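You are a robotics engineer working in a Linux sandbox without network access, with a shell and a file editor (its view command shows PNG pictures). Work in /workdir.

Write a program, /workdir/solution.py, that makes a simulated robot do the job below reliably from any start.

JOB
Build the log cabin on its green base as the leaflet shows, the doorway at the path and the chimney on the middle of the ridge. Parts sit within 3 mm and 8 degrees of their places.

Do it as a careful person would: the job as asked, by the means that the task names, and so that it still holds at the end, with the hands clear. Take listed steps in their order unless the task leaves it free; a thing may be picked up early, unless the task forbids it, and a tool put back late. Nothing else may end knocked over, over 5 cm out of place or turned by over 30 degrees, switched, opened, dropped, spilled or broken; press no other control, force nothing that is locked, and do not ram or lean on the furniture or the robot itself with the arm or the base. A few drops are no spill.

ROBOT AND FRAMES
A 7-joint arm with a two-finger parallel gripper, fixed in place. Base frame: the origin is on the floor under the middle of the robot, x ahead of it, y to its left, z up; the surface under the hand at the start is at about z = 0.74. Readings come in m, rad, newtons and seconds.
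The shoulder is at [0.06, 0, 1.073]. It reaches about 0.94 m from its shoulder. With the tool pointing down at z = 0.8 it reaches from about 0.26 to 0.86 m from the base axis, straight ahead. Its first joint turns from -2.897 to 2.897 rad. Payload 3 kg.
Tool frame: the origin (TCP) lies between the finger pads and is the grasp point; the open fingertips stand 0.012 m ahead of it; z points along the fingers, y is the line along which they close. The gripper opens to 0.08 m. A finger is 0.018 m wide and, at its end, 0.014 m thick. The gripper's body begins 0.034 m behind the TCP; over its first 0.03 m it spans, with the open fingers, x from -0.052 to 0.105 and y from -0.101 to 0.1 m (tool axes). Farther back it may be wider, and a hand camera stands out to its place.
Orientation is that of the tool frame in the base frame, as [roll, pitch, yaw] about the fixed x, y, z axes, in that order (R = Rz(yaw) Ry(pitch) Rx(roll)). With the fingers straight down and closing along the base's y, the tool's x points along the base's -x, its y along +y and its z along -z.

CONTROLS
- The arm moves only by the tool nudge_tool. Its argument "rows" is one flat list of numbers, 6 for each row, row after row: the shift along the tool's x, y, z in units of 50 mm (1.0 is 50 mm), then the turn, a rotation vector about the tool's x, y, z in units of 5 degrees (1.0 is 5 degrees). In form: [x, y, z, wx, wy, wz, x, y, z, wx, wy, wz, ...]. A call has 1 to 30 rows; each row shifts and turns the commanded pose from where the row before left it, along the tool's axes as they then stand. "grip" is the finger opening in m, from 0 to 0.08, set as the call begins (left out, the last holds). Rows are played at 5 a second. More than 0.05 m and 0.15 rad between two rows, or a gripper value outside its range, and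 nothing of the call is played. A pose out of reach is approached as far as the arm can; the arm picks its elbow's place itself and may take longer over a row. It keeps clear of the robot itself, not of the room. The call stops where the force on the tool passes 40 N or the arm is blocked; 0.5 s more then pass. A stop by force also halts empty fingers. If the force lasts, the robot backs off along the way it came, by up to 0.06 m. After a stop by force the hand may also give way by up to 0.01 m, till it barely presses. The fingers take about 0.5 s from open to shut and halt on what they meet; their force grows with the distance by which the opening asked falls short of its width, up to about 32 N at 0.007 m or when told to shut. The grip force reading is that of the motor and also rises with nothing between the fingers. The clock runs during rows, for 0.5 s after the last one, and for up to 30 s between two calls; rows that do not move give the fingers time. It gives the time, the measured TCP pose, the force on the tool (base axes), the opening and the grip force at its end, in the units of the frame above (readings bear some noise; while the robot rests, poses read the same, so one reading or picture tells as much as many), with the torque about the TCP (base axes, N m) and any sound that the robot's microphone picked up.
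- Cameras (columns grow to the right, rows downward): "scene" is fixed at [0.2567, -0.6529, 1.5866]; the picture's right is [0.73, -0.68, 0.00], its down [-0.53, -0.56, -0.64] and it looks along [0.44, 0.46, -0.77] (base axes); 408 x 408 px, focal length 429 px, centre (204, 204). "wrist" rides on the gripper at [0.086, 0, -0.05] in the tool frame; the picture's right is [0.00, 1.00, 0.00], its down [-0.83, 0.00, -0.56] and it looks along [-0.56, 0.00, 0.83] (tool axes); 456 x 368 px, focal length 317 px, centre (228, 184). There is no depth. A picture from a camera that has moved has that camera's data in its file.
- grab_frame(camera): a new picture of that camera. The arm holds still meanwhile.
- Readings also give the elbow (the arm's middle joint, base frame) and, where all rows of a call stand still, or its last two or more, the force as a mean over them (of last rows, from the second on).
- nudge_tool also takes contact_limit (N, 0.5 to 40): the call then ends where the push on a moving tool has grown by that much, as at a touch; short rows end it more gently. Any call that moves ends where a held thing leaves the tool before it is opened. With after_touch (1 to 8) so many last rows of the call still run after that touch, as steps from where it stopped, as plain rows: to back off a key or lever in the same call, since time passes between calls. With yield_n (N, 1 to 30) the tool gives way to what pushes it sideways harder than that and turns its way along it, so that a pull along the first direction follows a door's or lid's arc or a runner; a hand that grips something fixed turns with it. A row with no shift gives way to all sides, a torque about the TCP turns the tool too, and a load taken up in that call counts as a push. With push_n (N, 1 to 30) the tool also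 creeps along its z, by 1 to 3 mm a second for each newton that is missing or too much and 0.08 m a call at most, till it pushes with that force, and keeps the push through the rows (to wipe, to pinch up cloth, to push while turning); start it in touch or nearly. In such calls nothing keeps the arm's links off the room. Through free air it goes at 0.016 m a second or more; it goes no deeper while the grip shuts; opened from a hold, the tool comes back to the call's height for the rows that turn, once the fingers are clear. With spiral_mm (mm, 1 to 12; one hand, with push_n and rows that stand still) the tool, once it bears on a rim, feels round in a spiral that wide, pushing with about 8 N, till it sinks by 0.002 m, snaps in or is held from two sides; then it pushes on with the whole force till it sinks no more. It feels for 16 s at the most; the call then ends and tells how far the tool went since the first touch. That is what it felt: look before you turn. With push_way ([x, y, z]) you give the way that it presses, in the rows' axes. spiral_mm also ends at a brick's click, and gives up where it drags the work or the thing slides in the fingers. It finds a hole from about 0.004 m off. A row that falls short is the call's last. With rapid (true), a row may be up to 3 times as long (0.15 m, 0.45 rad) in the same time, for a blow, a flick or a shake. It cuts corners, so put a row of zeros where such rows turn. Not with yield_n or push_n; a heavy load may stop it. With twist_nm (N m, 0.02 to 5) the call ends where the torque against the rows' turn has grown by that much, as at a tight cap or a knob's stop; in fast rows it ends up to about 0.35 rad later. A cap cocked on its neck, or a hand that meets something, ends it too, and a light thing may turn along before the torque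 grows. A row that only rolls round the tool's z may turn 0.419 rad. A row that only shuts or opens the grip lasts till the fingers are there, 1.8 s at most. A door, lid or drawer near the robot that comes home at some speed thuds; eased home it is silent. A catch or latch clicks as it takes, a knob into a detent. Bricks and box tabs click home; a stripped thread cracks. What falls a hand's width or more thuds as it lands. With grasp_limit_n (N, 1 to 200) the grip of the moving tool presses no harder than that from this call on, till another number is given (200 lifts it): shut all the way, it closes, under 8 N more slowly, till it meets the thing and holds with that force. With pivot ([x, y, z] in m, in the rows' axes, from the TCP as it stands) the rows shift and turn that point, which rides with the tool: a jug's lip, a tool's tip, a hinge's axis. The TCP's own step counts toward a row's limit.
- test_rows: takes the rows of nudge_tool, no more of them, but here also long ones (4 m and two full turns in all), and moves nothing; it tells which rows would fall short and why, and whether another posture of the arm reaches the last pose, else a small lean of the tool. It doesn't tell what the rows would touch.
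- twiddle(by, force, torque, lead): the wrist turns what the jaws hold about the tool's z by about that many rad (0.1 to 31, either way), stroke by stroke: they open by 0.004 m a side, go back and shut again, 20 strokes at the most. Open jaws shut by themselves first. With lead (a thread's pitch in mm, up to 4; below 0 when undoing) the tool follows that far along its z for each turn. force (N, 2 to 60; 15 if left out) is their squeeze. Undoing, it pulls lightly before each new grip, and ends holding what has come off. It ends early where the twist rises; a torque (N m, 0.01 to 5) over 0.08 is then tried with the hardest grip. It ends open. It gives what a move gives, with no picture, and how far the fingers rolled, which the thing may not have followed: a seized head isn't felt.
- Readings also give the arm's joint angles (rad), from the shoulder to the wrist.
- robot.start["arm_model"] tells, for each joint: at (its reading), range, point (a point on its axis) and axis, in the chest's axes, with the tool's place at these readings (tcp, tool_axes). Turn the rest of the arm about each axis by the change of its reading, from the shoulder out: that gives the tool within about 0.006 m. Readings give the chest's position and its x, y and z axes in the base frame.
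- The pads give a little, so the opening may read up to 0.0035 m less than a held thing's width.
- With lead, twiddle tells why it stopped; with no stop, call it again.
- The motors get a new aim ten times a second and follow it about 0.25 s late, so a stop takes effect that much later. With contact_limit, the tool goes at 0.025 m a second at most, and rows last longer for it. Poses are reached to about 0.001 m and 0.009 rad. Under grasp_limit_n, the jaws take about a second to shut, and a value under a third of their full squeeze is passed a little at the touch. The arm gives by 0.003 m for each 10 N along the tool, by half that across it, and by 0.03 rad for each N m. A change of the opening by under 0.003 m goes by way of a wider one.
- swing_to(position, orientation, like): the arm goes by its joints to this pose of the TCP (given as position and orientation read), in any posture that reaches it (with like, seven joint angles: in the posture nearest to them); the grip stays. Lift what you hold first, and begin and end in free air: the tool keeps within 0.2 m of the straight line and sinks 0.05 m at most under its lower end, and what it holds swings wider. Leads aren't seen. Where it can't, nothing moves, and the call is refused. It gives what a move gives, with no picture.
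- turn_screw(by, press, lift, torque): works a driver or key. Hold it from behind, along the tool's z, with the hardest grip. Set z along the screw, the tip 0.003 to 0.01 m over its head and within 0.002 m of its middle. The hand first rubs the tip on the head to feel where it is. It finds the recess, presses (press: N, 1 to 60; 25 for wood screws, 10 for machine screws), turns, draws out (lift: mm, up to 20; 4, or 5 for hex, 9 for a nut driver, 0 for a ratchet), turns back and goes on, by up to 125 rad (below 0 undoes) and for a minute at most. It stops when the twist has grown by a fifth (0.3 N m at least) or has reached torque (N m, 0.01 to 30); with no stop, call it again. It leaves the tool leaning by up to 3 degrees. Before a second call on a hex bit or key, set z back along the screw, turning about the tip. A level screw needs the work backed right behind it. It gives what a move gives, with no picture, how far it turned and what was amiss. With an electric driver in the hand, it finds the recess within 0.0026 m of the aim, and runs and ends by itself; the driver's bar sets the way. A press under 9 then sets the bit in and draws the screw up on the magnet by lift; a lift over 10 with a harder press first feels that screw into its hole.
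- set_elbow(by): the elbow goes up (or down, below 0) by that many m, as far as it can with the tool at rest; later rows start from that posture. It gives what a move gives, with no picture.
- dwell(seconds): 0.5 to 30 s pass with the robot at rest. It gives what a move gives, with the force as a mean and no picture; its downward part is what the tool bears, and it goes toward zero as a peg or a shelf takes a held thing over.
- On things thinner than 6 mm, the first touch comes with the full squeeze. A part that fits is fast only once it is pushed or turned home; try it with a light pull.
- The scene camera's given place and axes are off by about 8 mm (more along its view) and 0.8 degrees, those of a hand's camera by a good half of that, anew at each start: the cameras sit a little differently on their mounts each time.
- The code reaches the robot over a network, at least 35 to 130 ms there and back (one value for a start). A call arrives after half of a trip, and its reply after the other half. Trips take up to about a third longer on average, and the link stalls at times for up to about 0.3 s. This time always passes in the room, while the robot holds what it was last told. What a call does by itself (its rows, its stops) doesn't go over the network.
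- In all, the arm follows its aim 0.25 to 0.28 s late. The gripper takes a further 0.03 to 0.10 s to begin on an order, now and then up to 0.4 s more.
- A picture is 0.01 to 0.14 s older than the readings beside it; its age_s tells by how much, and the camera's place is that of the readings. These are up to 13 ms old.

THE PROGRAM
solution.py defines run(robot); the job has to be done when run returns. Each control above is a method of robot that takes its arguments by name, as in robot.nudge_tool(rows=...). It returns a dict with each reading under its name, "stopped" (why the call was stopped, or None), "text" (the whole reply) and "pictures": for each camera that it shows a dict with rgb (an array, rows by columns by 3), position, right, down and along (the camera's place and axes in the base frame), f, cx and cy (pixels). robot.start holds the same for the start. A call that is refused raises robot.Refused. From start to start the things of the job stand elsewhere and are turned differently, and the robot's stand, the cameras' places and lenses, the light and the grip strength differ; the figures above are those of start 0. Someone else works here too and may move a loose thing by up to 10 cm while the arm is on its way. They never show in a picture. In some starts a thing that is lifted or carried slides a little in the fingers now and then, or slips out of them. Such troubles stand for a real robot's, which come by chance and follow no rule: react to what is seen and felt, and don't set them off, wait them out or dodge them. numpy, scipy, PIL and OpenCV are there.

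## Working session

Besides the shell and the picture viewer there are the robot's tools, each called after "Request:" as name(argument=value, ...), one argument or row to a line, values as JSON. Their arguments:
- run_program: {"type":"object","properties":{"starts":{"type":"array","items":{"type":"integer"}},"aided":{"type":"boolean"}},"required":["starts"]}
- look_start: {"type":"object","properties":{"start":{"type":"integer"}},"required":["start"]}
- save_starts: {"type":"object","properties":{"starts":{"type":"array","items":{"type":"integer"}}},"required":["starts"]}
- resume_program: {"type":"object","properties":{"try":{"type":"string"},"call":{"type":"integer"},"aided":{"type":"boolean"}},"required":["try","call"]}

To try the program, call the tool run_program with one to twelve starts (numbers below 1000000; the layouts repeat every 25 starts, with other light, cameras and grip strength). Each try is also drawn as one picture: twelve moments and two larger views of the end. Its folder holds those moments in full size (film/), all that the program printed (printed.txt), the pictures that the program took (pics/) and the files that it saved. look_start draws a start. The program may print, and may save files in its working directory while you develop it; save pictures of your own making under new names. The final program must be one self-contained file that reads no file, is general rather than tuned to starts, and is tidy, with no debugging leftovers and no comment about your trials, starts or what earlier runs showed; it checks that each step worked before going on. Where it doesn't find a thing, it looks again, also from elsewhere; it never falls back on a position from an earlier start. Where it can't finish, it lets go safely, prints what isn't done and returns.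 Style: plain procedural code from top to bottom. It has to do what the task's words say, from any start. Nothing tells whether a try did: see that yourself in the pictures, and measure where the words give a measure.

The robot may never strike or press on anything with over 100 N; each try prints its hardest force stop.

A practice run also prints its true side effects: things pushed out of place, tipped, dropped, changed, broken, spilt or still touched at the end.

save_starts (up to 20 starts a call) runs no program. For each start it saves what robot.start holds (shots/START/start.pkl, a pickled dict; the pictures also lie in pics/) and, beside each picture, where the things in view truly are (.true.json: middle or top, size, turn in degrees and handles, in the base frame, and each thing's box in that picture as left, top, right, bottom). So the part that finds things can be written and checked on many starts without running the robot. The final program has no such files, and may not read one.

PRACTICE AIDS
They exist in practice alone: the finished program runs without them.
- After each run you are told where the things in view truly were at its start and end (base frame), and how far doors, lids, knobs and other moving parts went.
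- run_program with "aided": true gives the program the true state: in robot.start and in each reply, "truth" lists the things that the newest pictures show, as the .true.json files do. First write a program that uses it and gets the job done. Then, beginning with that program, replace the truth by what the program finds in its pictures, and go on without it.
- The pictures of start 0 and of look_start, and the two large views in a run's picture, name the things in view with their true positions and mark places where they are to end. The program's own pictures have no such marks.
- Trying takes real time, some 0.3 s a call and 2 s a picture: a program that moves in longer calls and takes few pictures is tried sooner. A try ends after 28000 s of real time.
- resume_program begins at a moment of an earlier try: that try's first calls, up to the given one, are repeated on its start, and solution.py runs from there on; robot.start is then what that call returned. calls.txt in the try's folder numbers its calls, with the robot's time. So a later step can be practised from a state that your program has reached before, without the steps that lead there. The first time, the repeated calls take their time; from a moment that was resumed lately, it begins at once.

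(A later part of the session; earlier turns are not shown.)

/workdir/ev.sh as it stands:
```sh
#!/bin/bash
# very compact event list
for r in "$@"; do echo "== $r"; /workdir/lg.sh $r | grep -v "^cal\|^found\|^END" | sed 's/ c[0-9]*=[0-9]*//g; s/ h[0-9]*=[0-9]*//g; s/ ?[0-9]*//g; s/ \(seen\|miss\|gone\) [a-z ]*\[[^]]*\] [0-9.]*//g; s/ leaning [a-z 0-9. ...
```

View /workdir/tmp/a.png

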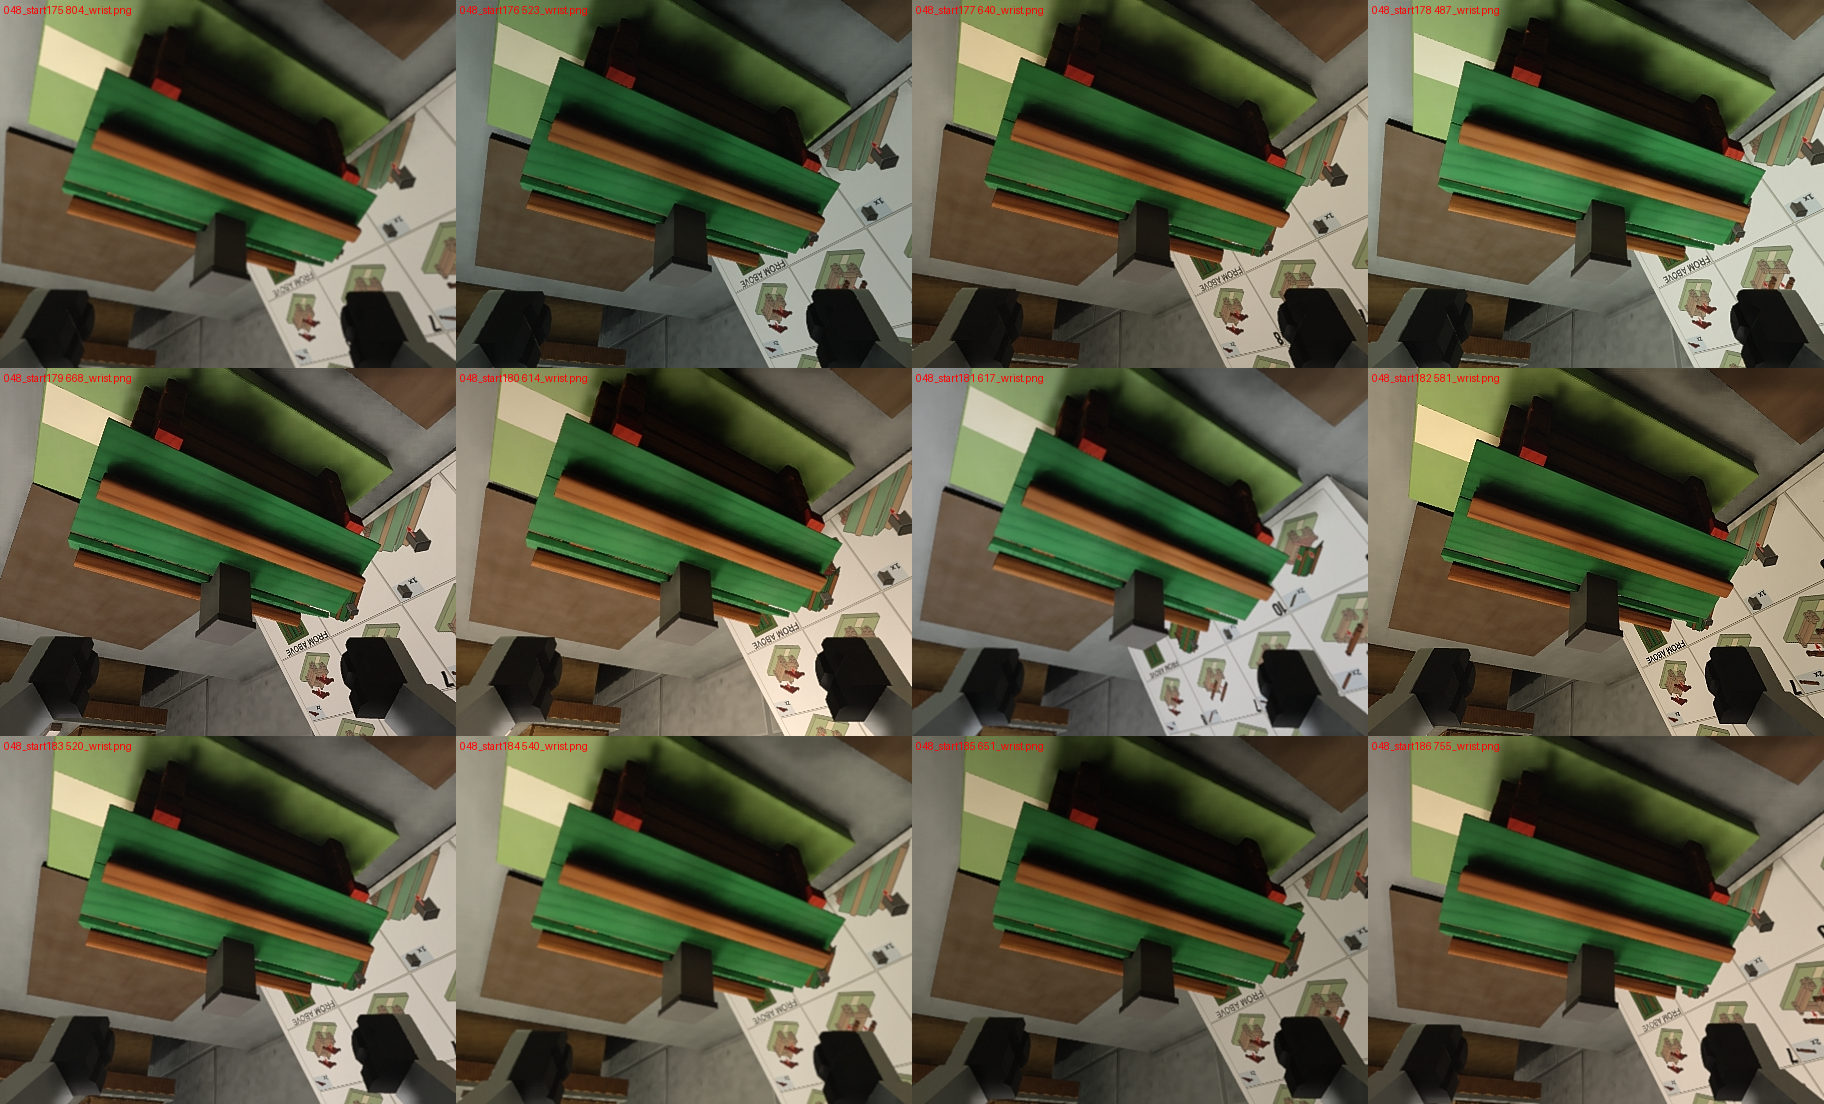

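Request:
run_program(
  starts=[187,188,189,190,191,192,193,194,195,196,197,198],
)

```text
start 187: the program ran to its end; ended at 908 s after 534 calls; force stops 0; side effects: none; picture: runs/049_start187/film.png
truly, at the start (base frame, m): cabin base middle [0.615, 0.417, 0.757], turned -49.0 degrees; side wall log middle [0.257, 0.524, 0.756], turned -169.0 degrees; side wall log middle [0.349, 0.577, 0.759], turned -44.0 degrees; side wall log middle [0.38, 0.61, 0.759], turned -44.0 degrees; side wall log middle [0.411, 0.643, 0.759], turned -44.0 degrees; side wall log middle [0.442, 0.675, 0.759], turned -44.0 degrees; side wall log middle [0.461, 0.722, 0.759], turned -45.0 degrees; door log middle [0.355, 0.305, 0.75], turned 79.0 degrees; end wall log middle [0.597, 0.147, 0.75], turned -44.0 degrees; door log middle [0.479, 0.504, 0.759], turned -44.0 degrees; end wall log middle [0.694, 0.229, 0.759], turned -45.0 degrees; door log middle [0.546, 0.54, 0.759], turned 5.0 degrees; end wall log middle [0.726, 0.261, 0.759], turned -45.0 degrees; door log middle [0.564, 0.594, 0.759], turned -44.0 degrees; end wall log middle [0.758, 0.292, 0.759], turned -45.0 degrees; cabin gable middle [0.789, 0.324, 0.77], turned -45.0 degrees
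truly, at the end (base frame, m): cabin base middle [0.615, 0.417, 0.757], turned -49.0 degrees; side wall log middle [0.652, 0.396, 0.803], turned 41.0 degrees; side wall log middle [0.599, 0.456, 0.803], turned -139.0 degrees; side wall log middle [0.6, 0.457, 0.783], turned -139.0 degrees; side wall log middle [0.653, 0.397, 0.783], turned -139.0 degrees; side wall log middle [0.653, 0.396, 0.822], turned -139.0 degrees; side wall log middle [0.6, 0.456, 0.822], turned -139.0 degrees; door log middle [0.599, 0.35, 0.793], turned -49.0 degrees; end wall log middle [0.572, 0.38, 0.812], turned -49.0 degrees; door log middle [0.547, 0.41, 0.774], turned -49.0 degrees; end wall log middle [0.68, 0.473, 0.793], turned -49.0 degrees; door log middle [0.599, 0.35, 0.774], turned -49.0 degrees; end wall log middle [0.68, 0.473, 0.774], turned -49.0 degrees; door log middle [0.546, 0.41, 0.793], turned -49.0 degrees; end wall log middle [0.68, 0.473, 0.812], turned -49.0 degrees; cabin gable middle [0.68, 0.473, 0.843], turned -49.0 degrees
The cabin is built.

start 188: the program ran to its end; ended at 1069 s after 618 calls; force stops 0; side effects: none; picture: runs/049_start188/film.png
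truly, at the start (base frame, m): cabin base middle [0.479, 0.57, 0.757], turned -41.0 degrees; side wall log middle [0.126, 0.543, 0.75], turned -53.0 degrees; side wall log middle [0.204, 0.718, 0.759], turned -45.0 degrees; side wall log middle [0.236, 0.75, 0.759], turned -45.0 degrees; side wall log middle [0.244, 0.806, 0.759], turned -54.0 degrees; side wall log middle [0.3, 0.814, 0.759], turned -45.0 degrees; side wall log middle [0.344, 0.83, 0.759], turned 138.0 degrees; door log middle [0.159, 0.599, 0.75], turned 161.0 degrees; end wall log middle [0.522, 0.344, 0.759], turned -45.0 degrees; door log middle [0.321, 0.634, 0.759], turned 70.0 degrees; end wall log middle [0.554, 0.376, 0.759], turned -45.0 degrees; door log middle [0.376, 0.686, 0.759], turned -45.0 degrees; end wall log middle [0.586, 0.407, 0.759], turned -45.0 degrees; door log middle [0.428, 0.706, 0.759], turned 159.0 degrees; end wall log middle [0.618, 0.439, 0.759], turned -45.0 degrees; cabin gable middle [0.65, 0.47, 0.77], turned -45.0 degrees
truly, at the end (base frame, m): cabin base middle [0.479, 0.57, 0.757], turned -41.0 degrees; side wall log middle [0.52, 0.555, 0.783], turned -131.0 degrees; side wall log middle [0.46, 0.608, 0.783], turned -131.0 degrees; side wall log middle [0.46, 0.607, 0.803], turned -132.0 degrees; side wall log middle [0.52, 0.554, 0.803], turned -132.0 degrees; side wall log middle [0.519, 0.554, 0.822], turned -132.0 degrees; side wall log middle [0.459, 0.607, 0.822], turned 48.0 degrees; door log middle [0.413, 0.554, 0.774], turned 139.0 degrees; end wall log middle [0.537, 0.634, 0.812], turned -41.0 degrees; door log middle [0.473, 0.502, 0.774], turned -41.0 degrees; end wall log middle [0.537, 0.635, 0.793], turned -41.0 degrees; door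 log middle [0.473, 0.502, 0.793], turned -41.0 degrees; end wall log middle [0.442, 0.528, 0.812], turned -41.0 degrees; door log middle [0.413, 0.554, 0.793], turned 139.0 degrees; end wall log middle [0.536, 0.635, 0.774], turned -41.0 degrees; cabin gable middle [0.536, 0.634, 0.843], turned -41.0 degrees
The cabin is built.

start 189: the program ran to its end; ended at 897 s after 532 calls; force stops 0; side effects: none; picture: runs/049_start189/film.png
truly, at the start (base frame, m): cabin base middle [0.668, -0.036, 0.757], turned -87.0 degrees; side wall log middle [0.442, 0.25, 0.75], turned 79.0 degrees; side wall log middle [0.592, 0.259, 0.759], turned -88.0 degrees; side wall log middle [0.637, 0.26, 0.759], turned -88.0 degrees; side wall log middle [0.682, 0.262, 0.759], turned -88.0 degrees; side wall log middle [0.727, 0.263, 0.759], turned -88.0 degrees; side wall log middle [0.772, 0.265, 0.759], turned -88.0 degrees; door log middle [0.555, 0.112, 0.759], turned 27.0 degrees; end wall log middle [0.563, -0.251, 0.759], turned -87.0 degrees; door log middle [0.665, 0.122, 0.759], turned -43.0 degrees; end wall log middle [0.598, -0.253, 0.759], turned -92.0 degrees; door log middle [0.715, 0.093, 0.759], turned 100.0 degrees; end wall log middle [0.653, -0.246, 0.759], turned -87.0 degrees; door log middle [0.787, 0.101, 0.759], turned -3.0 degrees; end wall log middle [0.698, -0.244, 0.759], turned -87.0 degrees; cabin gable middle [0.383, -0.193, 0.762], turned -173.0 degrees
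truly, at the end (base frame, m): cabin base middle [0.668, -0.036, 0.757], turned -87.0 degrees; side wall log middle [0.682, 0.005, 0.803], turned -178.0 degrees; side wall log middle [0.681, 0.005, 0.783], turned -177.0 degrees; side wall log middle [0.685, -0.075, 0.783], turned -177.0 degrees; side wall log middle [0.685, -0.075, 0.803], turned -178.0 degrees; side wall log middle [0.682, 0.004, 0.822], turned -178.0 degrees; door log middle [0.614, -0.078, 0.774], turned -88.0 degrees; end wall log middle [0.612, -0.039, 0.812], turned -87.0 degrees; door log middle [0.615, -0.078, 0.793], turned -88.0 degrees; end wall log middle [0.754, -0.033, 0.812], turned -87.0 degrees; door log middle [0.61, 0.002, 0.774], turned 93.0 degrees; end wall log middle [0.755, -0.032, 0.793], turned -87.0 degrees; door log middle [0.611, 0.002, 0.793], turned 93.0 degrees; end wall log middle [0.754, -0.031, 0.774], turned -87.0 degrees; cabin gable middle [0.755, -0.033, 0.843], turned -88.0 degrees; roof panel middle [0.683, -0.002, 0.853], turned 2.0 degrees
The cabin is built.

start 190: the program ran to its end; ended at 1209 s after 672 calls; force stops 0; side effects: none; picture: runs/049_start190/film.png
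truly, at the start (base frame, m): cabin base middle [0.567, -0.022, 0.757], turned 90.0 degrees; side wall log middle [0.464, 0.243, 0.75], turned 82.0 degrees; side wall log middle [0.553, 0.263, 0.759], turned -90.0 degrees; side wall log middle [0.598, 0.263, 0.759], turned -90.0 degrees; side wall log middle [0.643, 0.263, 0.759], turned -90.0 degrees; side wall log middle [0.688, 0.301, 0.759], turned 83.0 degrees; side wall log middle [0.797, 0.303, 0.755], turned -45.0 degrees; door log middle [0.527, 0.119, 0.759], turned -90.0 degrees; end wall log middle [0.471, -0.158, 0.757], turned 171.0 degrees; door log middle [0.575, 0.137, 0.759], turned 119.0 degrees; end wall log middle [0.552, -0.229, 0.759], turned -90.0 degrees; door log middle [0.651, 0.119, 0.759], turned -90.0 degrees; end wall log middle [0.597, -0.229, 0.759], turned -90.0 degrees; door log middle [0.678, 0.175, 0.759], turned -91.0 degrees; end wall log middle [0.642, -0.229, 0.759], turned -90.0 degrees; cabin gable middle [0.687, -0.229, 0.77], turned -90.0 degrees
truly, at the end (base frame, m): cabin base middle [0.567, -0.022, 0.757], turned 90.0 degrees; side wall log middle [0.552, -0.062, 0.803], turned 0.0 degrees; side wall log middle [0.553, -0.062, 0.783], turned -179.0 degrees; side wall log middle [0.553, 0.018, 0.783], turned -180.0 degrees; side wall log middle [0.552, -0.062, 0.822], turned 0.0 degrees; side wall log middle [0.552, 0.018, 0.803], turned 0.0 degrees; side wall log middle [0.552, 0.018, 0.822], turned 0.0 degrees; door log middle [0.624, -0.062, 0.774], turned -90.0 degrees; end wall log middle [0.481, -0.022, 0.812], turned -90.0 degrees; door log middle [0.623, 0.018, 0.793], turned 90.0 degrees; end wall log middle [0.481, -0.022, 0.793], turned -90.0 degrees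; door log middle [0.623, 0.018, 0.774], turned -90.0 degrees; end wall log middle [0.481, -0.023, 0.774], turned -90.0 degrees; door log middle [0.623, -0.062, 0.793], turned -89.0 degrees; end wall log middle [0.623, -0.022, 0.812], turned -90.0 degrees; cabin gable middle [0.481, -0.022, 0.843], turned -90.0 degrees
The cabin is built.

start 191: the program ran to its end; ended at 1119 s after 615 calls; force stops 0; side effects: none; picture: runs/049_start191/film.png
truly, at the start (base frame, m): cabin base middle [0.692, 0.019, 0.757], turned -94.0 degrees; side wall log middle [0.496, 0.349, 0.756], turned 29.0 degrees; side wall log middle [0.603, 0.313, 0.759], turned -90.0 degrees; side wall log middle [0.648, 0.313, 0.759], turned -90.0 degrees; side wall log middle [0.693, 0.313, 0.759], turned -90.0 degrees; side wall log middle [0.738, 0.313, 0.759], turned -90.0 degrees; side wall log middle [0.837, 0.404, 0.747], turned -63.0 degrees; door log middle [0.588, 0.183, 0.759], turned -25.0 degrees; end wall log middle [0.491, -0.147, 0.75], turned -101.0 degrees; door log middle [0.639, 0.169, 0.759], turned -90.0 degrees; end wall log middle [0.589, -0.192, 0.759], turned 67.0 degrees; door log middle [0.747, 0.183, 0.759], turned -22.0 degrees; end wall log middle [0.647, -0.179, 0.759], turned -90.0 degrees; door log middle [0.803, 0.159, 0.759], turned 68.0 degrees; end wall log middle [0.692, -0.179, 0.759], turned -90.0 degrees; cabin gable middle [0.739, -0.166, 0.77], turned -86.0 degrees
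truly, at the end (base frame, m): cabin base middle [0.692, 0.019, 0.757], turned -94.0 degrees; side wall log middle [0.704, -0.021, 0.783], turned -4.0 degrees; side wall log middle [0.705, -0.021, 0.803], turned 176.0 degrees; side wall log middle [0.704, -0.022, 0.822], turned 176.0 degrees; side wall log middle [0.71, 0.058, 0.803], turned 176.0 degrees; side wall log middle [0.71, 0.058, 0.783], turned 176.0 degrees; side wall log middle [0.709, 0.058, 0.822], turned 176.0 degrees; door log middle [0.639, 0.063, 0.774], turned -94.0 degrees; end wall log middle [0.636, 0.023, 0.812], turned -94.0 degrees; door log middle [0.634, -0.016, 0.793], turned -94.0 degrees; end wall log middle [0.778, 0.013, 0.774], turned 86.0 degrees; door log middle [0.633, -0.017, 0.774], turned -94.0 degrees; end wall log middle [0.778, 0.013, 0.793], turned -94.0 degrees; door log middle [0.639, 0.063, 0.793], turned 86.0 degrees; end wall log middle [0.778, 0.013, 0.812], turned -94.0 degrees; cabin gable middle [0.777, 0.013, 0.843], turned -94.0 degrees
The cabin is built.

start 192: the program ran to its end; ended at 1149 s after 666 calls; force stops 0; side effects: none; picture: runs/049_start192/film.png
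truly, at the start (base frame, m): cabin base middle [0.534, 0.484, 0.757], turned -45.0 degrees; side wall log middle [0.253, 0.602, 0.759], turned -50.0 degrees; side wall log middle [0.275, 0.655, 0.759], turned -47.0 degrees; side wall log middle [0.308, 0.686, 0.759], turned -47.0 degrees; side wall log middle [0.341, 0.716, 0.759], turned -47.0 degrees; side wall log middle [0.374, 0.747, 0.759], turned -47.0 degrees; side wall log middle [0.406, 0.778, 0.759], turned -47.0 degrees; door log middle [0.23, 0.493, 0.75], turned 171.0 degrees; end wall log middle [0.589, 0.241, 0.759], turned -32.0 degrees; door log middle [0.385, 0.532, 0.759], turned 61.0 degrees; end wall log middle [0.59, 0.315, 0.759], turned -37.0 degrees; door log middle [0.447, 0.631, 0.759], turned 6.0 degrees; end wall log middle [0.655, 0.331, 0.759], turned -45.0 degrees; door log middle [0.526, 0.655, 0.759], turned -150.0 degrees; end wall log middle [0.687, 0.363, 0.759], turned -45.0 degrees; cabin gable middle [0.448, 0.224, 0.762], turned -45.0 degrees
truly, at the end (base frame, m): cabin base middle [0.534, 0.484, 0.757], turned -45.0 degrees; side wall log middle [0.573, 0.466, 0.783], turned -135.0 degrees; side wall log middle [0.517, 0.523, 0.822], turned 45.0 degrees; side wall log middle [0.516, 0.523, 0.783], turned -135.0 degrees; side wall log middle [0.573, 0.466, 0.803], turned -135.0 degrees; side wall log middle [0.516, 0.523, 0.803], turned -135.0 degrees; side wall log middle [0.573, 0.467, 0.822], turned -135.0 degrees; door log middle [0.466, 0.473, 0.774], turned 135.0 degrees; end wall log middle [0.594, 0.545, 0.793], turned -45.0 degrees; door log middle [0.522, 0.416, 0.793], turned -45.0 degrees; end wall log middle [0.494, 0.445, 0.812], turned -45.0 degrees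; door log middle [0.522, 0.416, 0.774], turned -45.0 degrees; end wall log middle [0.595, 0.545, 0.774], turned -45.0 degrees; door log middle [0.465, 0.474, 0.793], turned -45.0 degrees; end wall log middle [0.595, 0.545, 0.812], turned -45.0 degrees; cabin gable middle [0.595, 0.545, 0.843], turned -45.0 degrees
The cabin is built.

start 193: the program ran to its end; ended at 1171 s after 616 calls; force stops 0; side effects: none; picture: runs/049_start193/film.png
truly, at the start (base frame, m): cabin base middle [0.565, 0.445, 0.757], turned -47.0 degrees; side wall log middle [0.272, 0.595, 0.759], turned -46.0 degrees; side wall log middle [0.304, 0.626, 0.759], turned -46.0 degrees; side wall log middle [0.337, 0.657, 0.759], turned -46.0 degrees; side wall log middle [0.369, 0.689, 0.759], turned -46.0 degrees; side wall log middle [0.402, 0.72, 0.759], turned -46.0 degrees; side wall log middle [0.434, 0.751, 0.759], turned -46.0 degrees; door log middle [0.337, 0.405, 0.75], turned -122.0 degrees; end wall log middle [0.6, 0.211, 0.75], turned -46.0 degrees; door log middle [0.427, 0.522, 0.759], turned 141.0 degrees; end wall log middle [0.659, 0.264, 0.759], turned -45.0 degrees; door log middle [0.492, 0.598, 0.759], turned -117.0 degrees; end wall log middle [0.69, 0.296, 0.759], turned -45.0 degrees; door log middle [0.527, 0.663, 0.759], turned -30.0 degrees; end wall log middle [0.722, 0.328, 0.759], turned -45.0 degrees; cabin gable middle [0.647, 0.227, 0.77], turned 140.0 degrees
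truly, at the end (base frame, m): cabin base middle [0.565, 0.445, 0.757], turned -47.0 degrees; side wall log middle [0.549, 0.484, 0.803], turned -137.0 degrees; side wall log middle [0.604, 0.426, 0.803], turned -137.0 degrees; side wall log middle [0.604, 0.426, 0.783], turned -137.0 degrees; side wall log middle [0.549, 0.484, 0.783], turned -137.0 degrees; side wall log middle [0.603, 0.426, 0.822], turned -137.0 degrees; end wall log middle [0.524, 0.406, 0.812], turned -47.0 degrees; end wall log middle [0.627, 0.504, 0.812], turned 133.0 degrees; door log middle [0.497, 0.435, 0.774], turned 134.0 degrees; end wall log middle [0.628, 0.504, 0.774], turned -47.0 degrees; door log middle [0.497, 0.435, 0.793], turned 134.0 degrees; end wall log middle [0.628, 0.504, 0.793], turned -47.0 degrees; cabin gable middle [0.627, 0.505, 0.843], turned 133.0 degrees; roof panel middle [0.553, 0.481, 0.853], turned 43.0 degrees; cabin gable middle [0.523, 0.407, 0.843], turned -47.0 degrees; roof panel middle [0.598, 0.432, 0.853], turned 43.0 degrees
The cabin is built.

start 194: the program ran to its end; ended at 887 s after 497 calls; force stops 0; side effects: none; picture: runs/049_start194/film.png
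truly, at the start (base frame, m): cabin base middle [0.569, 0.444, 0.757], turned -44.0 degrees; side wall log middle [0.238, 0.562, 0.756], turned 100.0 degrees; side wall log middle [0.311, 0.612, 0.759], turned -45.0 degrees; side wall log middle [0.346, 0.659, 0.759], turned 133.0 degrees; side wall log middle [0.374, 0.676, 0.759], turned -45.0 degrees; side wall log middle [0.406, 0.707, 0.759], turned -45.0 degrees; side wall log middle [0.487, 0.781, 0.755], turned 13.0 degrees; door log middle [0.395, 0.492, 0.759], turned -45.0 degrees; end wall log middle [0.615, 0.231, 0.759], turned 136.0 degrees; door log middle [0.433, 0.57, 0.759], turned 27.0 degrees; end wall log middle [0.659, 0.264, 0.759], turned -45.0 degrees; door log middle [0.482, 0.547, 0.759], turned 27.0 degrees; end wall log middle [0.69, 0.296, 0.759], turned -45.0 degrees; door log middle [0.537, 0.646, 0.759], turned 128.0 degrees; end wall log middle [0.722, 0.328, 0.759], turned -45.0 degrees; cabin gable middle [0.494, 0.189, 0.762], turned -152.0 degrees
truly, at the end (base frame, m): cabin base middle [0.569, 0.444, 0.757], turned -44.0 degrees; side wall log middle [0.551, 0.483, 0.783], turned 45.0 degrees; side wall log middle [0.608, 0.427, 0.783], turned -135.0 degrees; side wall log middle [0.551, 0.483, 0.803], turned -135.0 degrees; side wall log middle [0.609, 0.427, 0.803], turned -135.0 degrees; side wall log middle [0.551, 0.483, 0.822], turned 45.0 degrees; door log middle [0.501, 0.433, 0.774], turned -45.0 degrees; end wall log middle [0.63, 0.505, 0.793], turned 136.0 degrees; door log middle [0.558, 0.376, 0.774], turned -45.0 degrees; end wall log middle [0.53, 0.404, 0.812], turned -45.0 degrees; end wall log middle [0.63, 0.505, 0.812], turned -45.0 degrees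; door log middle [0.501, 0.433, 0.793], turned 135.0 degrees; end wall log middle [0.629, 0.506, 0.774], turned -45.0 degrees; cabin gable middle [0.63, 0.504, 0.843], turned -45.0 degrees; roof panel middle [0.603, 0.431, 0.853], turned -135.0 degrees; cabin gable middle [0.529, 0.404, 0.843], turned -45.0 degrees
The cabin is built.

start 195: the program ran to its end; ended at 879 s after 506 calls; force stops 0; side effects: none; picture: runs/049_start195/film.png
truly, at the start (base frame, m): cabin base middle [0.656, -0.033, 0.757], turned -91.0 degrees; side wall log middle [0.48, 0.255, 0.754], turned 49.0 degrees; side wall log middle [0.593, 0.28, 0.759], turned -92.0 degrees; side wall log middle [0.638, 0.279, 0.759], turned -92.0 degrees; side wall log middle [0.683, 0.277, 0.759], turned -92.0 degrees; side wall log middle [0.728, 0.275, 0.759], turned -92.0 degrees; side wall log middle [0.773, 0.274, 0.759], turned -92.0 degrees; door log middle [0.535, 0.126, 0.759], turned 102.0 degrees; end wall log middle [0.557, -0.229, 0.759], turned -90.0 degrees; door log middle [0.597, 0.128, 0.759], turned -61.0 degrees; end wall log middle [0.602, -0.229, 0.759], turned -90.0 degrees; door log middle [0.716, 0.082, 0.747], turned -2.0 degrees; end wall log middle [0.647, -0.229, 0.759], turned -90.0 degrees; door log middle [0.767, 0.15, 0.759], turned 122.0 degrees; end wall log middle [0.692, -0.229, 0.759], turned -90.0 degrees; cabin gable middle [0.767, -0.194, 0.77], turned -51.0 degrees
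truly, at the end (base frame, m): cabin base middle [0.656, -0.033, 0.757], turned -91.0 degrees; side wall log middle [0.671, -0.075, 0.822], turned -1.0 degrees; side wall log middle [0.673, 0.006, 0.803], turned 179.0 degrees; side wall log middle [0.673, 0.007, 0.783], turned 179.0 degrees; side wall log middle [0.67, -0.073, 0.783], turned 179.0 degrees; side wall log middle [0.671, -0.074, 0.803], turned 179.0 degrees; side wall log middle [0.673, 0.005, 0.822], turned 179.0 degrees; door log middle [0.602, 0.008, 0.774], turned 88.0 degrees; end wall log middle [0.743, -0.035, 0.793], turned -92.0 degrees; door log middle [0.599, -0.072, 0.793], turned -91.0 degrees; end wall log middle [0.601, -0.032, 0.812], turned -92.0 degrees; door log middle [0.602, 0.008, 0.793], turned 89.0 degrees; end wall log middle [0.743, -0.036, 0.812], turned -92.0 degrees; door log middle [0.599, -0.072, 0.774], turned 89.0 degrees; end wall log middle [0.742, -0.035, 0.774], turned -91.0 degrees; cabin gable middle [0.601, -0.032, 0.843], turned 89.0 degrees
The cabin is built.

start 196: the program ran to its end; ended at 953 s after 560 calls; force stops 0; side effects: none; picture: runs/049_start196/film.png
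truly, at the start (base frame, m): cabin base middle [0.684, 0.014, 0.757], turned -89.0 degrees; side wall log middle [0.486, 0.309, 0.755], turned 8.0 degrees; side wall log middle [0.603, 0.313, 0.759], turned -90.0 degrees; side wall log middle [0.648, 0.313, 0.759], turned -90.0 degrees; side wall log middle [0.693, 0.313, 0.759], turned -90.0 degrees; side wall log middle [0.738, 0.313, 0.759], turned -90.0 degrees; side wall log middle [0.804, 0.34, 0.759], turned -112.0 degrees; door log middle [0.547, 0.164, 0.759], turned -161.0 degrees; end wall log middle [0.519, -0.188, 0.756], turned 47.0 degrees; door log middle [0.621, 0.176, 0.759], turned -151.0 degrees; end wall log middle [0.602, -0.179, 0.759], turned -90.0 degrees; door log middle [0.701, 0.169, 0.759], turned -90.0 degrees; end wall log middle [0.647, -0.179, 0.759], turned -90.0 degrees; door log middle [0.772, 0.139, 0.756], turned 102.0 degrees; end wall log middle [0.692, -0.179, 0.759], turned -90.0 degrees; cabin gable middle [0.737, -0.179, 0.77], turned -90.0 degrees
truly, at the end (base frame, m): cabin base middle [0.684, 0.014, 0.757], turned -89.0 degrees; side wall log middle [0.7, -0.025, 0.822], turned 2.0 degrees; side wall log middle [0.698, 0.054, 0.803], turned -179.0 degrees; side wall log middle [0.7, -0.026, 0.803], turned -179.0 degrees; side wall log middle [0.698, 0.054, 0.783], turned -179.0 degrees; side wall log middle [0.7, -0.027, 0.783], turned -179.0 degrees; side wall log middle [0.698, 0.055, 0.822], turned -178.0 degrees; door log middle [0.627, 0.052, 0.774], turned 91.0 degrees; end wall log middle [0.628, 0.012, 0.812], turned 91.0 degrees; door log middle [0.629, -0.028, 0.774], turned 91.0 degrees; end wall log middle [0.77, 0.015, 0.774], turned -88.0 degrees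; door log middle [0.629, -0.028, 0.793], turned -89.0 degrees; end wall log middle [0.77, 0.015, 0.793], turned -89.0 degrees; door log middle [0.627, 0.052, 0.793], turned -89.0 degrees; end wall log middle [0.77, 0.016, 0.812], turned -89.0 degrees; cabin gable middle [0.77, 0.017, 0.843], turned -89.0 degrees
The cabin is built.

start 197: the program ran to its end; ended at 967 s after 555 calls; force stops 0; side effects: none; picture: runs/049_start197/film.png
truly, at the start (base frame, m): cabin base middle [0.692, -0.038, 0.757], turned -89.0 degrees; side wall log middle [0.386, 0.209, 0.75], turned 86.0 degrees; side wall log middle [0.604, 0.247, 0.759], turned -90.0 degrees; side wall log middle [0.649, 0.247, 0.759], turned -90.0 degrees; side wall log middle [0.694, 0.247, 0.759], turned -90.0 degrees; side wall log middle [0.739, 0.246, 0.759], turned -90.0 degrees; side wall log middle [0.784, 0.246, 0.759], turned -90.0 degrees; door log middle [0.539, 0.115, 0.759], turned -130.0 degrees; end wall log middle [0.51, -0.21, 0.756], turned 163.0 degrees; door log middle [0.624, 0.097, 0.759], turned 130.0 degrees; end wall log middle [0.602, -0.229, 0.759], turned -90.0 degrees; door log middle [0.718, 0.108, 0.759], turned 21.0 degrees; end wall log middle [0.647, -0.229, 0.759], turned -90.0 degrees; door log middle [0.781, 0.107, 0.759], turned 168.0 degrees; end wall log middle [0.692, -0.229, 0.759], turned -90.0 degrees; cabin gable middle [0.737, -0.229, 0.77], turned -90.0 degrees
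truly, at the end (base frame, m): cabin base middle [0.692, -0.038, 0.757], turned -89.0 degrees; side wall log middle [0.706, 0.002, 0.783], turned -178.0 degrees; side wall log middle [0.707, 0.002, 0.822], turned -179.0 degrees; side wall log middle [0.707, 0.002, 0.803], turned -179.0 degrees; door log middle [0.635, 0.0, 0.774], turned 91.0 degrees; end wall log middle [0.779, -0.037, 0.793], turned -89.0 degrees; end wall log middle [0.637, -0.039, 0.812], turned -89.0 degrees; end wall log middle [0.778, -0.036, 0.774], turned -88.0 degrees; door log middle [0.635, 0.0, 0.793], turned 91.0 degrees; end wall log middle [0.779, -0.037, 0.812], turned -89.0 degrees; cabin gable middle [0.779, -0.036, 0.843], turned -89.0 degrees; roof panel middle [0.708, -0.004, 0.853], turned 1.0 degrees; cabin gable middle [0.637, -0.039, 0.843], turned 92.0 degrees; roof panel middle [0.709, -0.071, 0.853], turned -179.0 degrees; chimney middle [0.706, -0.037, 0.884], turned -89.0 degrees; wall log board middle [0.672, 0.209, 0.744], turned -90.0 degrees
The cabin is built.

start 198: the program ran to its end; ended at 742 s after 429 calls; force stops 0; side effects: none; picture: runs/049_start198/film.png
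truly, at the start (base frame, m): cabin base middle [0.659, -0.134, 0.757], turned -90.0 degrees; side wall log middle [0.49, 0.144, 0.755], turned 163.0 degrees; side wall log middle [0.607, 0.175, 0.759], turned -84.0 degrees; side wall log middle [0.652, 0.18, 0.759], turned -84.0 degrees; side wall log middle [0.697, 0.184, 0.759], turned -84.0 degrees; side wall log middle [0.742, 0.188, 0.759], turned -84.0 degrees; side wall log middle [0.791, 0.2, 0.759], turned -74.0 degrees; door log middle [0.478, -0.034, 0.75], turned -131.0 degrees; end wall log middle [0.5, -0.326, 0.75], turned 105.0 degrees; door log middle [0.647, 0.035, 0.759], turned 86.0 degrees; end wall log middle [0.602, -0.329, 0.759], turned -90.0 degrees; door log middle [0.678, -0.023, 0.75], turned -7.0 degrees; end wall log middle [0.647, -0.329, 0.759], turned -90.0 degrees; door log middle [0.805, 0.034, 0.759], turned 147.0 degrees; end wall log middle [0.692, -0.329, 0.759], turned -90.0 degrees; cabin gable middle [0.737, -0.329, 0.77], turned -90.0 degrees
truly, at the end (base frame, m): cabin base middle [0.659, -0.134, 0.757], turned -90.0 degrees; side wall log middle [0.675, -0.094, 0.803], turned 180.0 degrees; side wall log middle [0.674, -0.094, 0.783], turned 180.0 degrees; side wall log middle [0.674, -0.174, 0.783], turned -180.0 degrees; side wall log middle [0.674, -0.174, 0.803], turned 180.0 degrees; side wall log middle [0.675, -0.094, 0.822], turned 180.0 degrees; door log middle [0.603, -0.094, 0.774], turned -90.0 degrees; end wall log middle [0.603, -0.134, 0.812], turned -91.0 degrees; end wall log middle [0.745, -0.135, 0.774], turned -90.0 degrees; end wall log middle [0.745, -0.134, 0.793], turned -90.0 degrees; door log middle [0.603, -0.095, 0.793], turned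 90.0 degrees; end wall log middle [0.745, -0.134, 0.812], turned -90.0 degrees; cabin gable middle [0.745, -0.133, 0.843], turned -90.0 degrees; roof panel middle [0.674, -0.1, 0.853], turned 0.0 degrees; cabin gable middle [0.604, -0.133, 0.843], turned -90.0 degrees; roof panel middle [0.674, -0.167, 0.853], turned 180.0 degrees
The cabin is built.
```

```bash
cd /workdir; cp -r src tmp/src_049; for r in runs/049_*; do echo -n "$(basename $r | cut -c10-) "; grep END $r/log.txt | sed 's/side [^|]*| //g; s/[a-z]\{3\} 0\.[0-9]* //g' | cut -c1-230; done; N=600 ./ev.sh $(ls runs | grep ^049)
```

```text
187 END 908.4 g[-0.4 -0. 0.7] 0.3 | g[-0.5 0.1 0.3] 0.1 | r[-0.1 -0.9 -0.2] 0.2 | r[-0. -0.1 0.5] 0.6 | c[0.1 0.6 0.3] 1.1
188 END 1068.4 g[-0.8 0.4 0.2] 0.5 | g[-0.6 0.6 0.2] 0.4 | r[-0. -0.9 -0.] 0.4 | r[0.7 -0.2 0.7] 0.1 | c[0.5 -0.5 0.3] 0.4
189 END 896.6 g[-1.3 -0.3 0.3] 0.4 | g[-0.2 -0.3 -0.] 0.2 | r[0.5 -0.8 -0.4] 0.9 | r[0.4 -0.4 0.4] 0.7 | c[-0.4 -0.5 -0.1] 0.6
190 END 1209.0 g[0.2 -0.3 -0.1] 0.6 | g[0.6 0.1 0.2] 0.4 | r[-1.2 0.1 0.2] 0.3 | r[-0. 0.8 -0.1] 0.6 | c[-0.1 0.5 0.1] 0.3
191 END 1118.3 g[-0.7 0.2 0.3] 0.3 | g[-0.5 0.2 0.2] 0.2 | r[-0.1 -0.8 -0.3] 0.4 | r[0.2 -0.1 0.3] 0.5 | c[0.6 -0.5 0.] 0.5
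192 END 1149.3 g[-0.6 -0.1 -0.2] 0.3 | g[-0.2 -0.2 -0.1] 0.4 | r[0.4 -0.5 -0.4] 0.2 | r[1.1 -0.2 0.3] 0.3 | c[0.2 -0.1 -0.1] 0.3
193 END 1170.8 g[1.4 -0.4 0.1] 0.1 | g[1.5 -0.1 -0.2] 0.4 | r[0.9 1.2 0.6] 0.5 | r[0.6 1.5 -0.7] 0.4 | c[0.5 1.2 0.] 0.8
194 END 886.8 g[-1.4 -0.3 0.1] 0.3 | g[-0.4 0.1 -0.3] 0.3 | r[-0.2 -1. -0.5] 0.6 | r[0.2 -0.6 0.5] 0.5 | c[0.8 -0.5 -0.] 0.2
195 END 879.3 g[-1.1 -0.5 0.9] 0.2 | g[-0.9 -0.5 0.1] 0.5 | r[-0. -1.4 -0.4] 0.5 | r[0.3 -0.6 0.4] 0.4 | c[1. 0.1 0.5] 1.1
196 END 953.1 g[1.1 -0.2 0.1] 0.3 | g[0.8 -0.4 -0.3] 0.5 | r[-0.2 0.7 0.2] 0.4 | r[0.8 1.1 -0.4] 0.7 | c[1.2 0. 0.1] 1.3
197 END 966.4 g[0.1 -1. -0.4] 0.7 | g[0.4 -0.6 -0.6] 0.5 | r[1.1 0.2 -0.1] 0.4 | r[1.1 0.4 -0.2] 0.2 | c[-1. 0.4 -0.1] 0.2
198 END 741.9 g[0.5 -0.2 0.7] 0.1 | g[0.9 -1. 0.3] 0.2 | r[0.4 0.2 0.6] 0.7 | r[0.6 1.1 -0.2] 0.6 | c[1.1 -0.2 0.5] 1.1
== 049_start187
13s t534 (459,721)*: aside(1/9) S0.2;15g t653 (820,356)*: aside(13/14)(6/6) S0.9;17r t760 (922,63)*:(3/3);17r t777 (926,63)*: stroke [2. -1.3 1.2] [0.1, -1.0, 4.2];

== 049_start188
12s t493 (299,813)*: aside(1/7) S-0.3;13s t569 (344,829)*: aside(8/18) S0.1;15g t680 (682,502)*: aside(1/8) S0.3;16r t751 (693,337): S-0.3(2/0)(2/0)(2/0) WRONG [15, 16];15r t803 (466,601) up0.0,-0.5*: aside S-0.1;17r t937 (801,207)*: aside S0.7;

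== 049_start189
1d t115 (665,121): blocked [-0.5 2.2 -50.5 0.3 0.1 -0.5] [0.1, 0.3, 0.7];6d t326 (787,100)*: aside S1.2;18c t798 (521,-447) up0.0,1.0*: aside(2/6) S1.9;

== 049_start190
4s t238 (553,262): blocked [1.4 0.9 -51.6 0.2 -0.1 -0.1] [-0.1, -0.5, 1.1];6d t321 (678,174)*: blocked [-0.4 0.8 -48.9 -0.1 0.3 -0.2] [0.5, 0.4, 0.2];6d t338 (677,174)*: aside S-0.0;6d t381 (364,321): blocked [-0.8 0.1 -48.9 0.2 0. -0.] [-0.6, 0.2, -0.3];6d t396 (364,321): blocked [-0.2 0.6 -49.5 -0.1 -0. -0.1] [0.2, 0.0, 0.0];6d t415 (364,321): blocked [-0.4 1.8 -50.6 0.1 0.1 -0.1] [0.5, 0.1, -0.2];6d t430 (364,321): blocked [-0.3 -0.3 -50.2 -0.1 -0. 0.] [0.0, 0.0, -0.9];6d t451 (364,321): blocked [0.3 -0.8 -48.9 -0.4 0.3 0.1] [0.4, -0.9, -0.1];9s t633 (643,262):   DROPPED 652.5 [603.7 68.4 9

== 049_start191
1d t120 (639,169):(3/1) blocked [-3. 1. -49.8 0.1 0.3 0.3] [-0.4, 0.3, 1.0];13s t597 (837,404) up0.0,1.0*: stroke [-4.1 0.1 -2.5] [0.8, -0.5, 0.3];13s t641 (760,505) up-0.0,1.0*: stroke [0.8 1.3 0.2] [0.1, -0.4, 2.8];13s t675 (660,506) up-0.0,1.0*: aside S0.2;13s t725 (435,374) up0.0,1.0*: aside(3/1) S0.3 unwound [-0.6 -0.4 0.5 2.3 0.2 1.2 -0.2];18c t991 (489,-393) up0.0,1.0*:(8/3) blocked [0.6 -2.9 -53.1 -0.2 -0.2 -0.] [-0.7, -0.4, 0.3];18c t1008 (490,-393) up0.0,1.0*: aside S-3.2;

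== 049_start192
1d t120 (384,531):(4/0) blocked [1.3 0.7 -48.2 -0. -0.1 -0.] [0.2, -0.3, 0.4];3s t193 (274,654):   DROPPED 208.4 [392.5 591. 874.2] 0.0001;4s t258 (307,685):   DROPPED 272.8 [322.2 670.8 814.6] 0.0;4s t284 (274,655):   DROPPED 302.3 [500. 509.1 862.9] 0.0;4s t314 (472,538) up-0.2,0.9*:(4/2) aside S-0.0;6d t443 (525,655)*: aside S0.6;8s t551 (340,716):   DROPPED 571.8 [435.8 626.4 889.1] 0.0001;12s t726 (406,777)*: aside(2/13) S0.5;13s t799 (210,470) up-1.0,-0.0*: aside S1.1;17r t973 (905,182):   DROPPED 992.3 [793.1 275.2 956.8] 0.0;17r t1016 (918,169)*: aside(4/8) S0.9;

== 049_start193
6d t284 (528,663)*: aside(1/7) S-1.4;6d t322 (286,416): blocked [-0.9 -1.2 -49.4 0.2 0.2 -0.1] [-0.1, 0.2, 0.5];13s t590 (434,750)*: aside(3/13) S-1.1;13s t629 (186,487): blocked [0.5 -0.1 -49.1 0.2 0. 0.1] [-0.3, -0.4, -0.1];17r t790 (911,96)*: stroke [-0.9 -3. -0.4] [-0.6, -1.6, 4.8];17r t820 (912,111):   DROPPED 840.7 [843.6 168.1 960.6] 0.0;17r t864 (925,103)*: stroke [2.6 -7.7 0.3] [0.0, -0.7, 5.6];17c t905 (784,26)*: aside S-0.5;17r t953 (894,95)*:(3/2) aside(4/6)(3/3) S-0.6;18c t1041 (653,21): DROPPED 1064.5 [574.1 454.9 952.2] 0.0;18c t1076 (357,564) up-1.0,0.0*: aside S0.1;

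== 049_start194
9s t384 (347,659)*: aside(1/8) S-0.3;13s t576 (487,780)*: aside S-0.6;15g t690 (786,391)*: aside(2/16) S0.8;

== 049_start195
6d t304 (716,81) up0.0,1.0*: aside S-0.1;17r t743 (643,-502)*: aside(5/7) S-0.7;

== 049_start196
0d t57 (700,168):(4/89) blocked [-1. -2.2 -52.2 -0.2 -0.4 0.4] [0.5, -0.2, -0.4];6d t307 (772,138)*: aside(3/20) S-0.1;17r t745 (753,-470)*: stroke [2.9 -2.4 -1.7] [-2.0, -2.7, 5.1];17r t779 (763,-460)*: stroke [1.8 2.6 -1.7] [0.0, 0.0, 0.2];17r t818 (760,-456)*: aside(1/5) S-0.3;

== 049_start197
3s t200 (694,246):(6/1) blocked [0.3 -0.6 -50.6 0.1 -0.2 0.] [-1.1, -0.7, -0.2];12s t527 (649,246)*: aside(17/7) S-2.7;12s t566 (674,222):   DROPPED 583.4 [691.1 109.4 903.7] 0.0;17r t784 (672,-526)*: stroke [1.3 0.3 -6.5] [-1.1, 0.0, 0.3];17r t832 (583,-510)*: aside(1/6) S0.2;

== 049_start198
```

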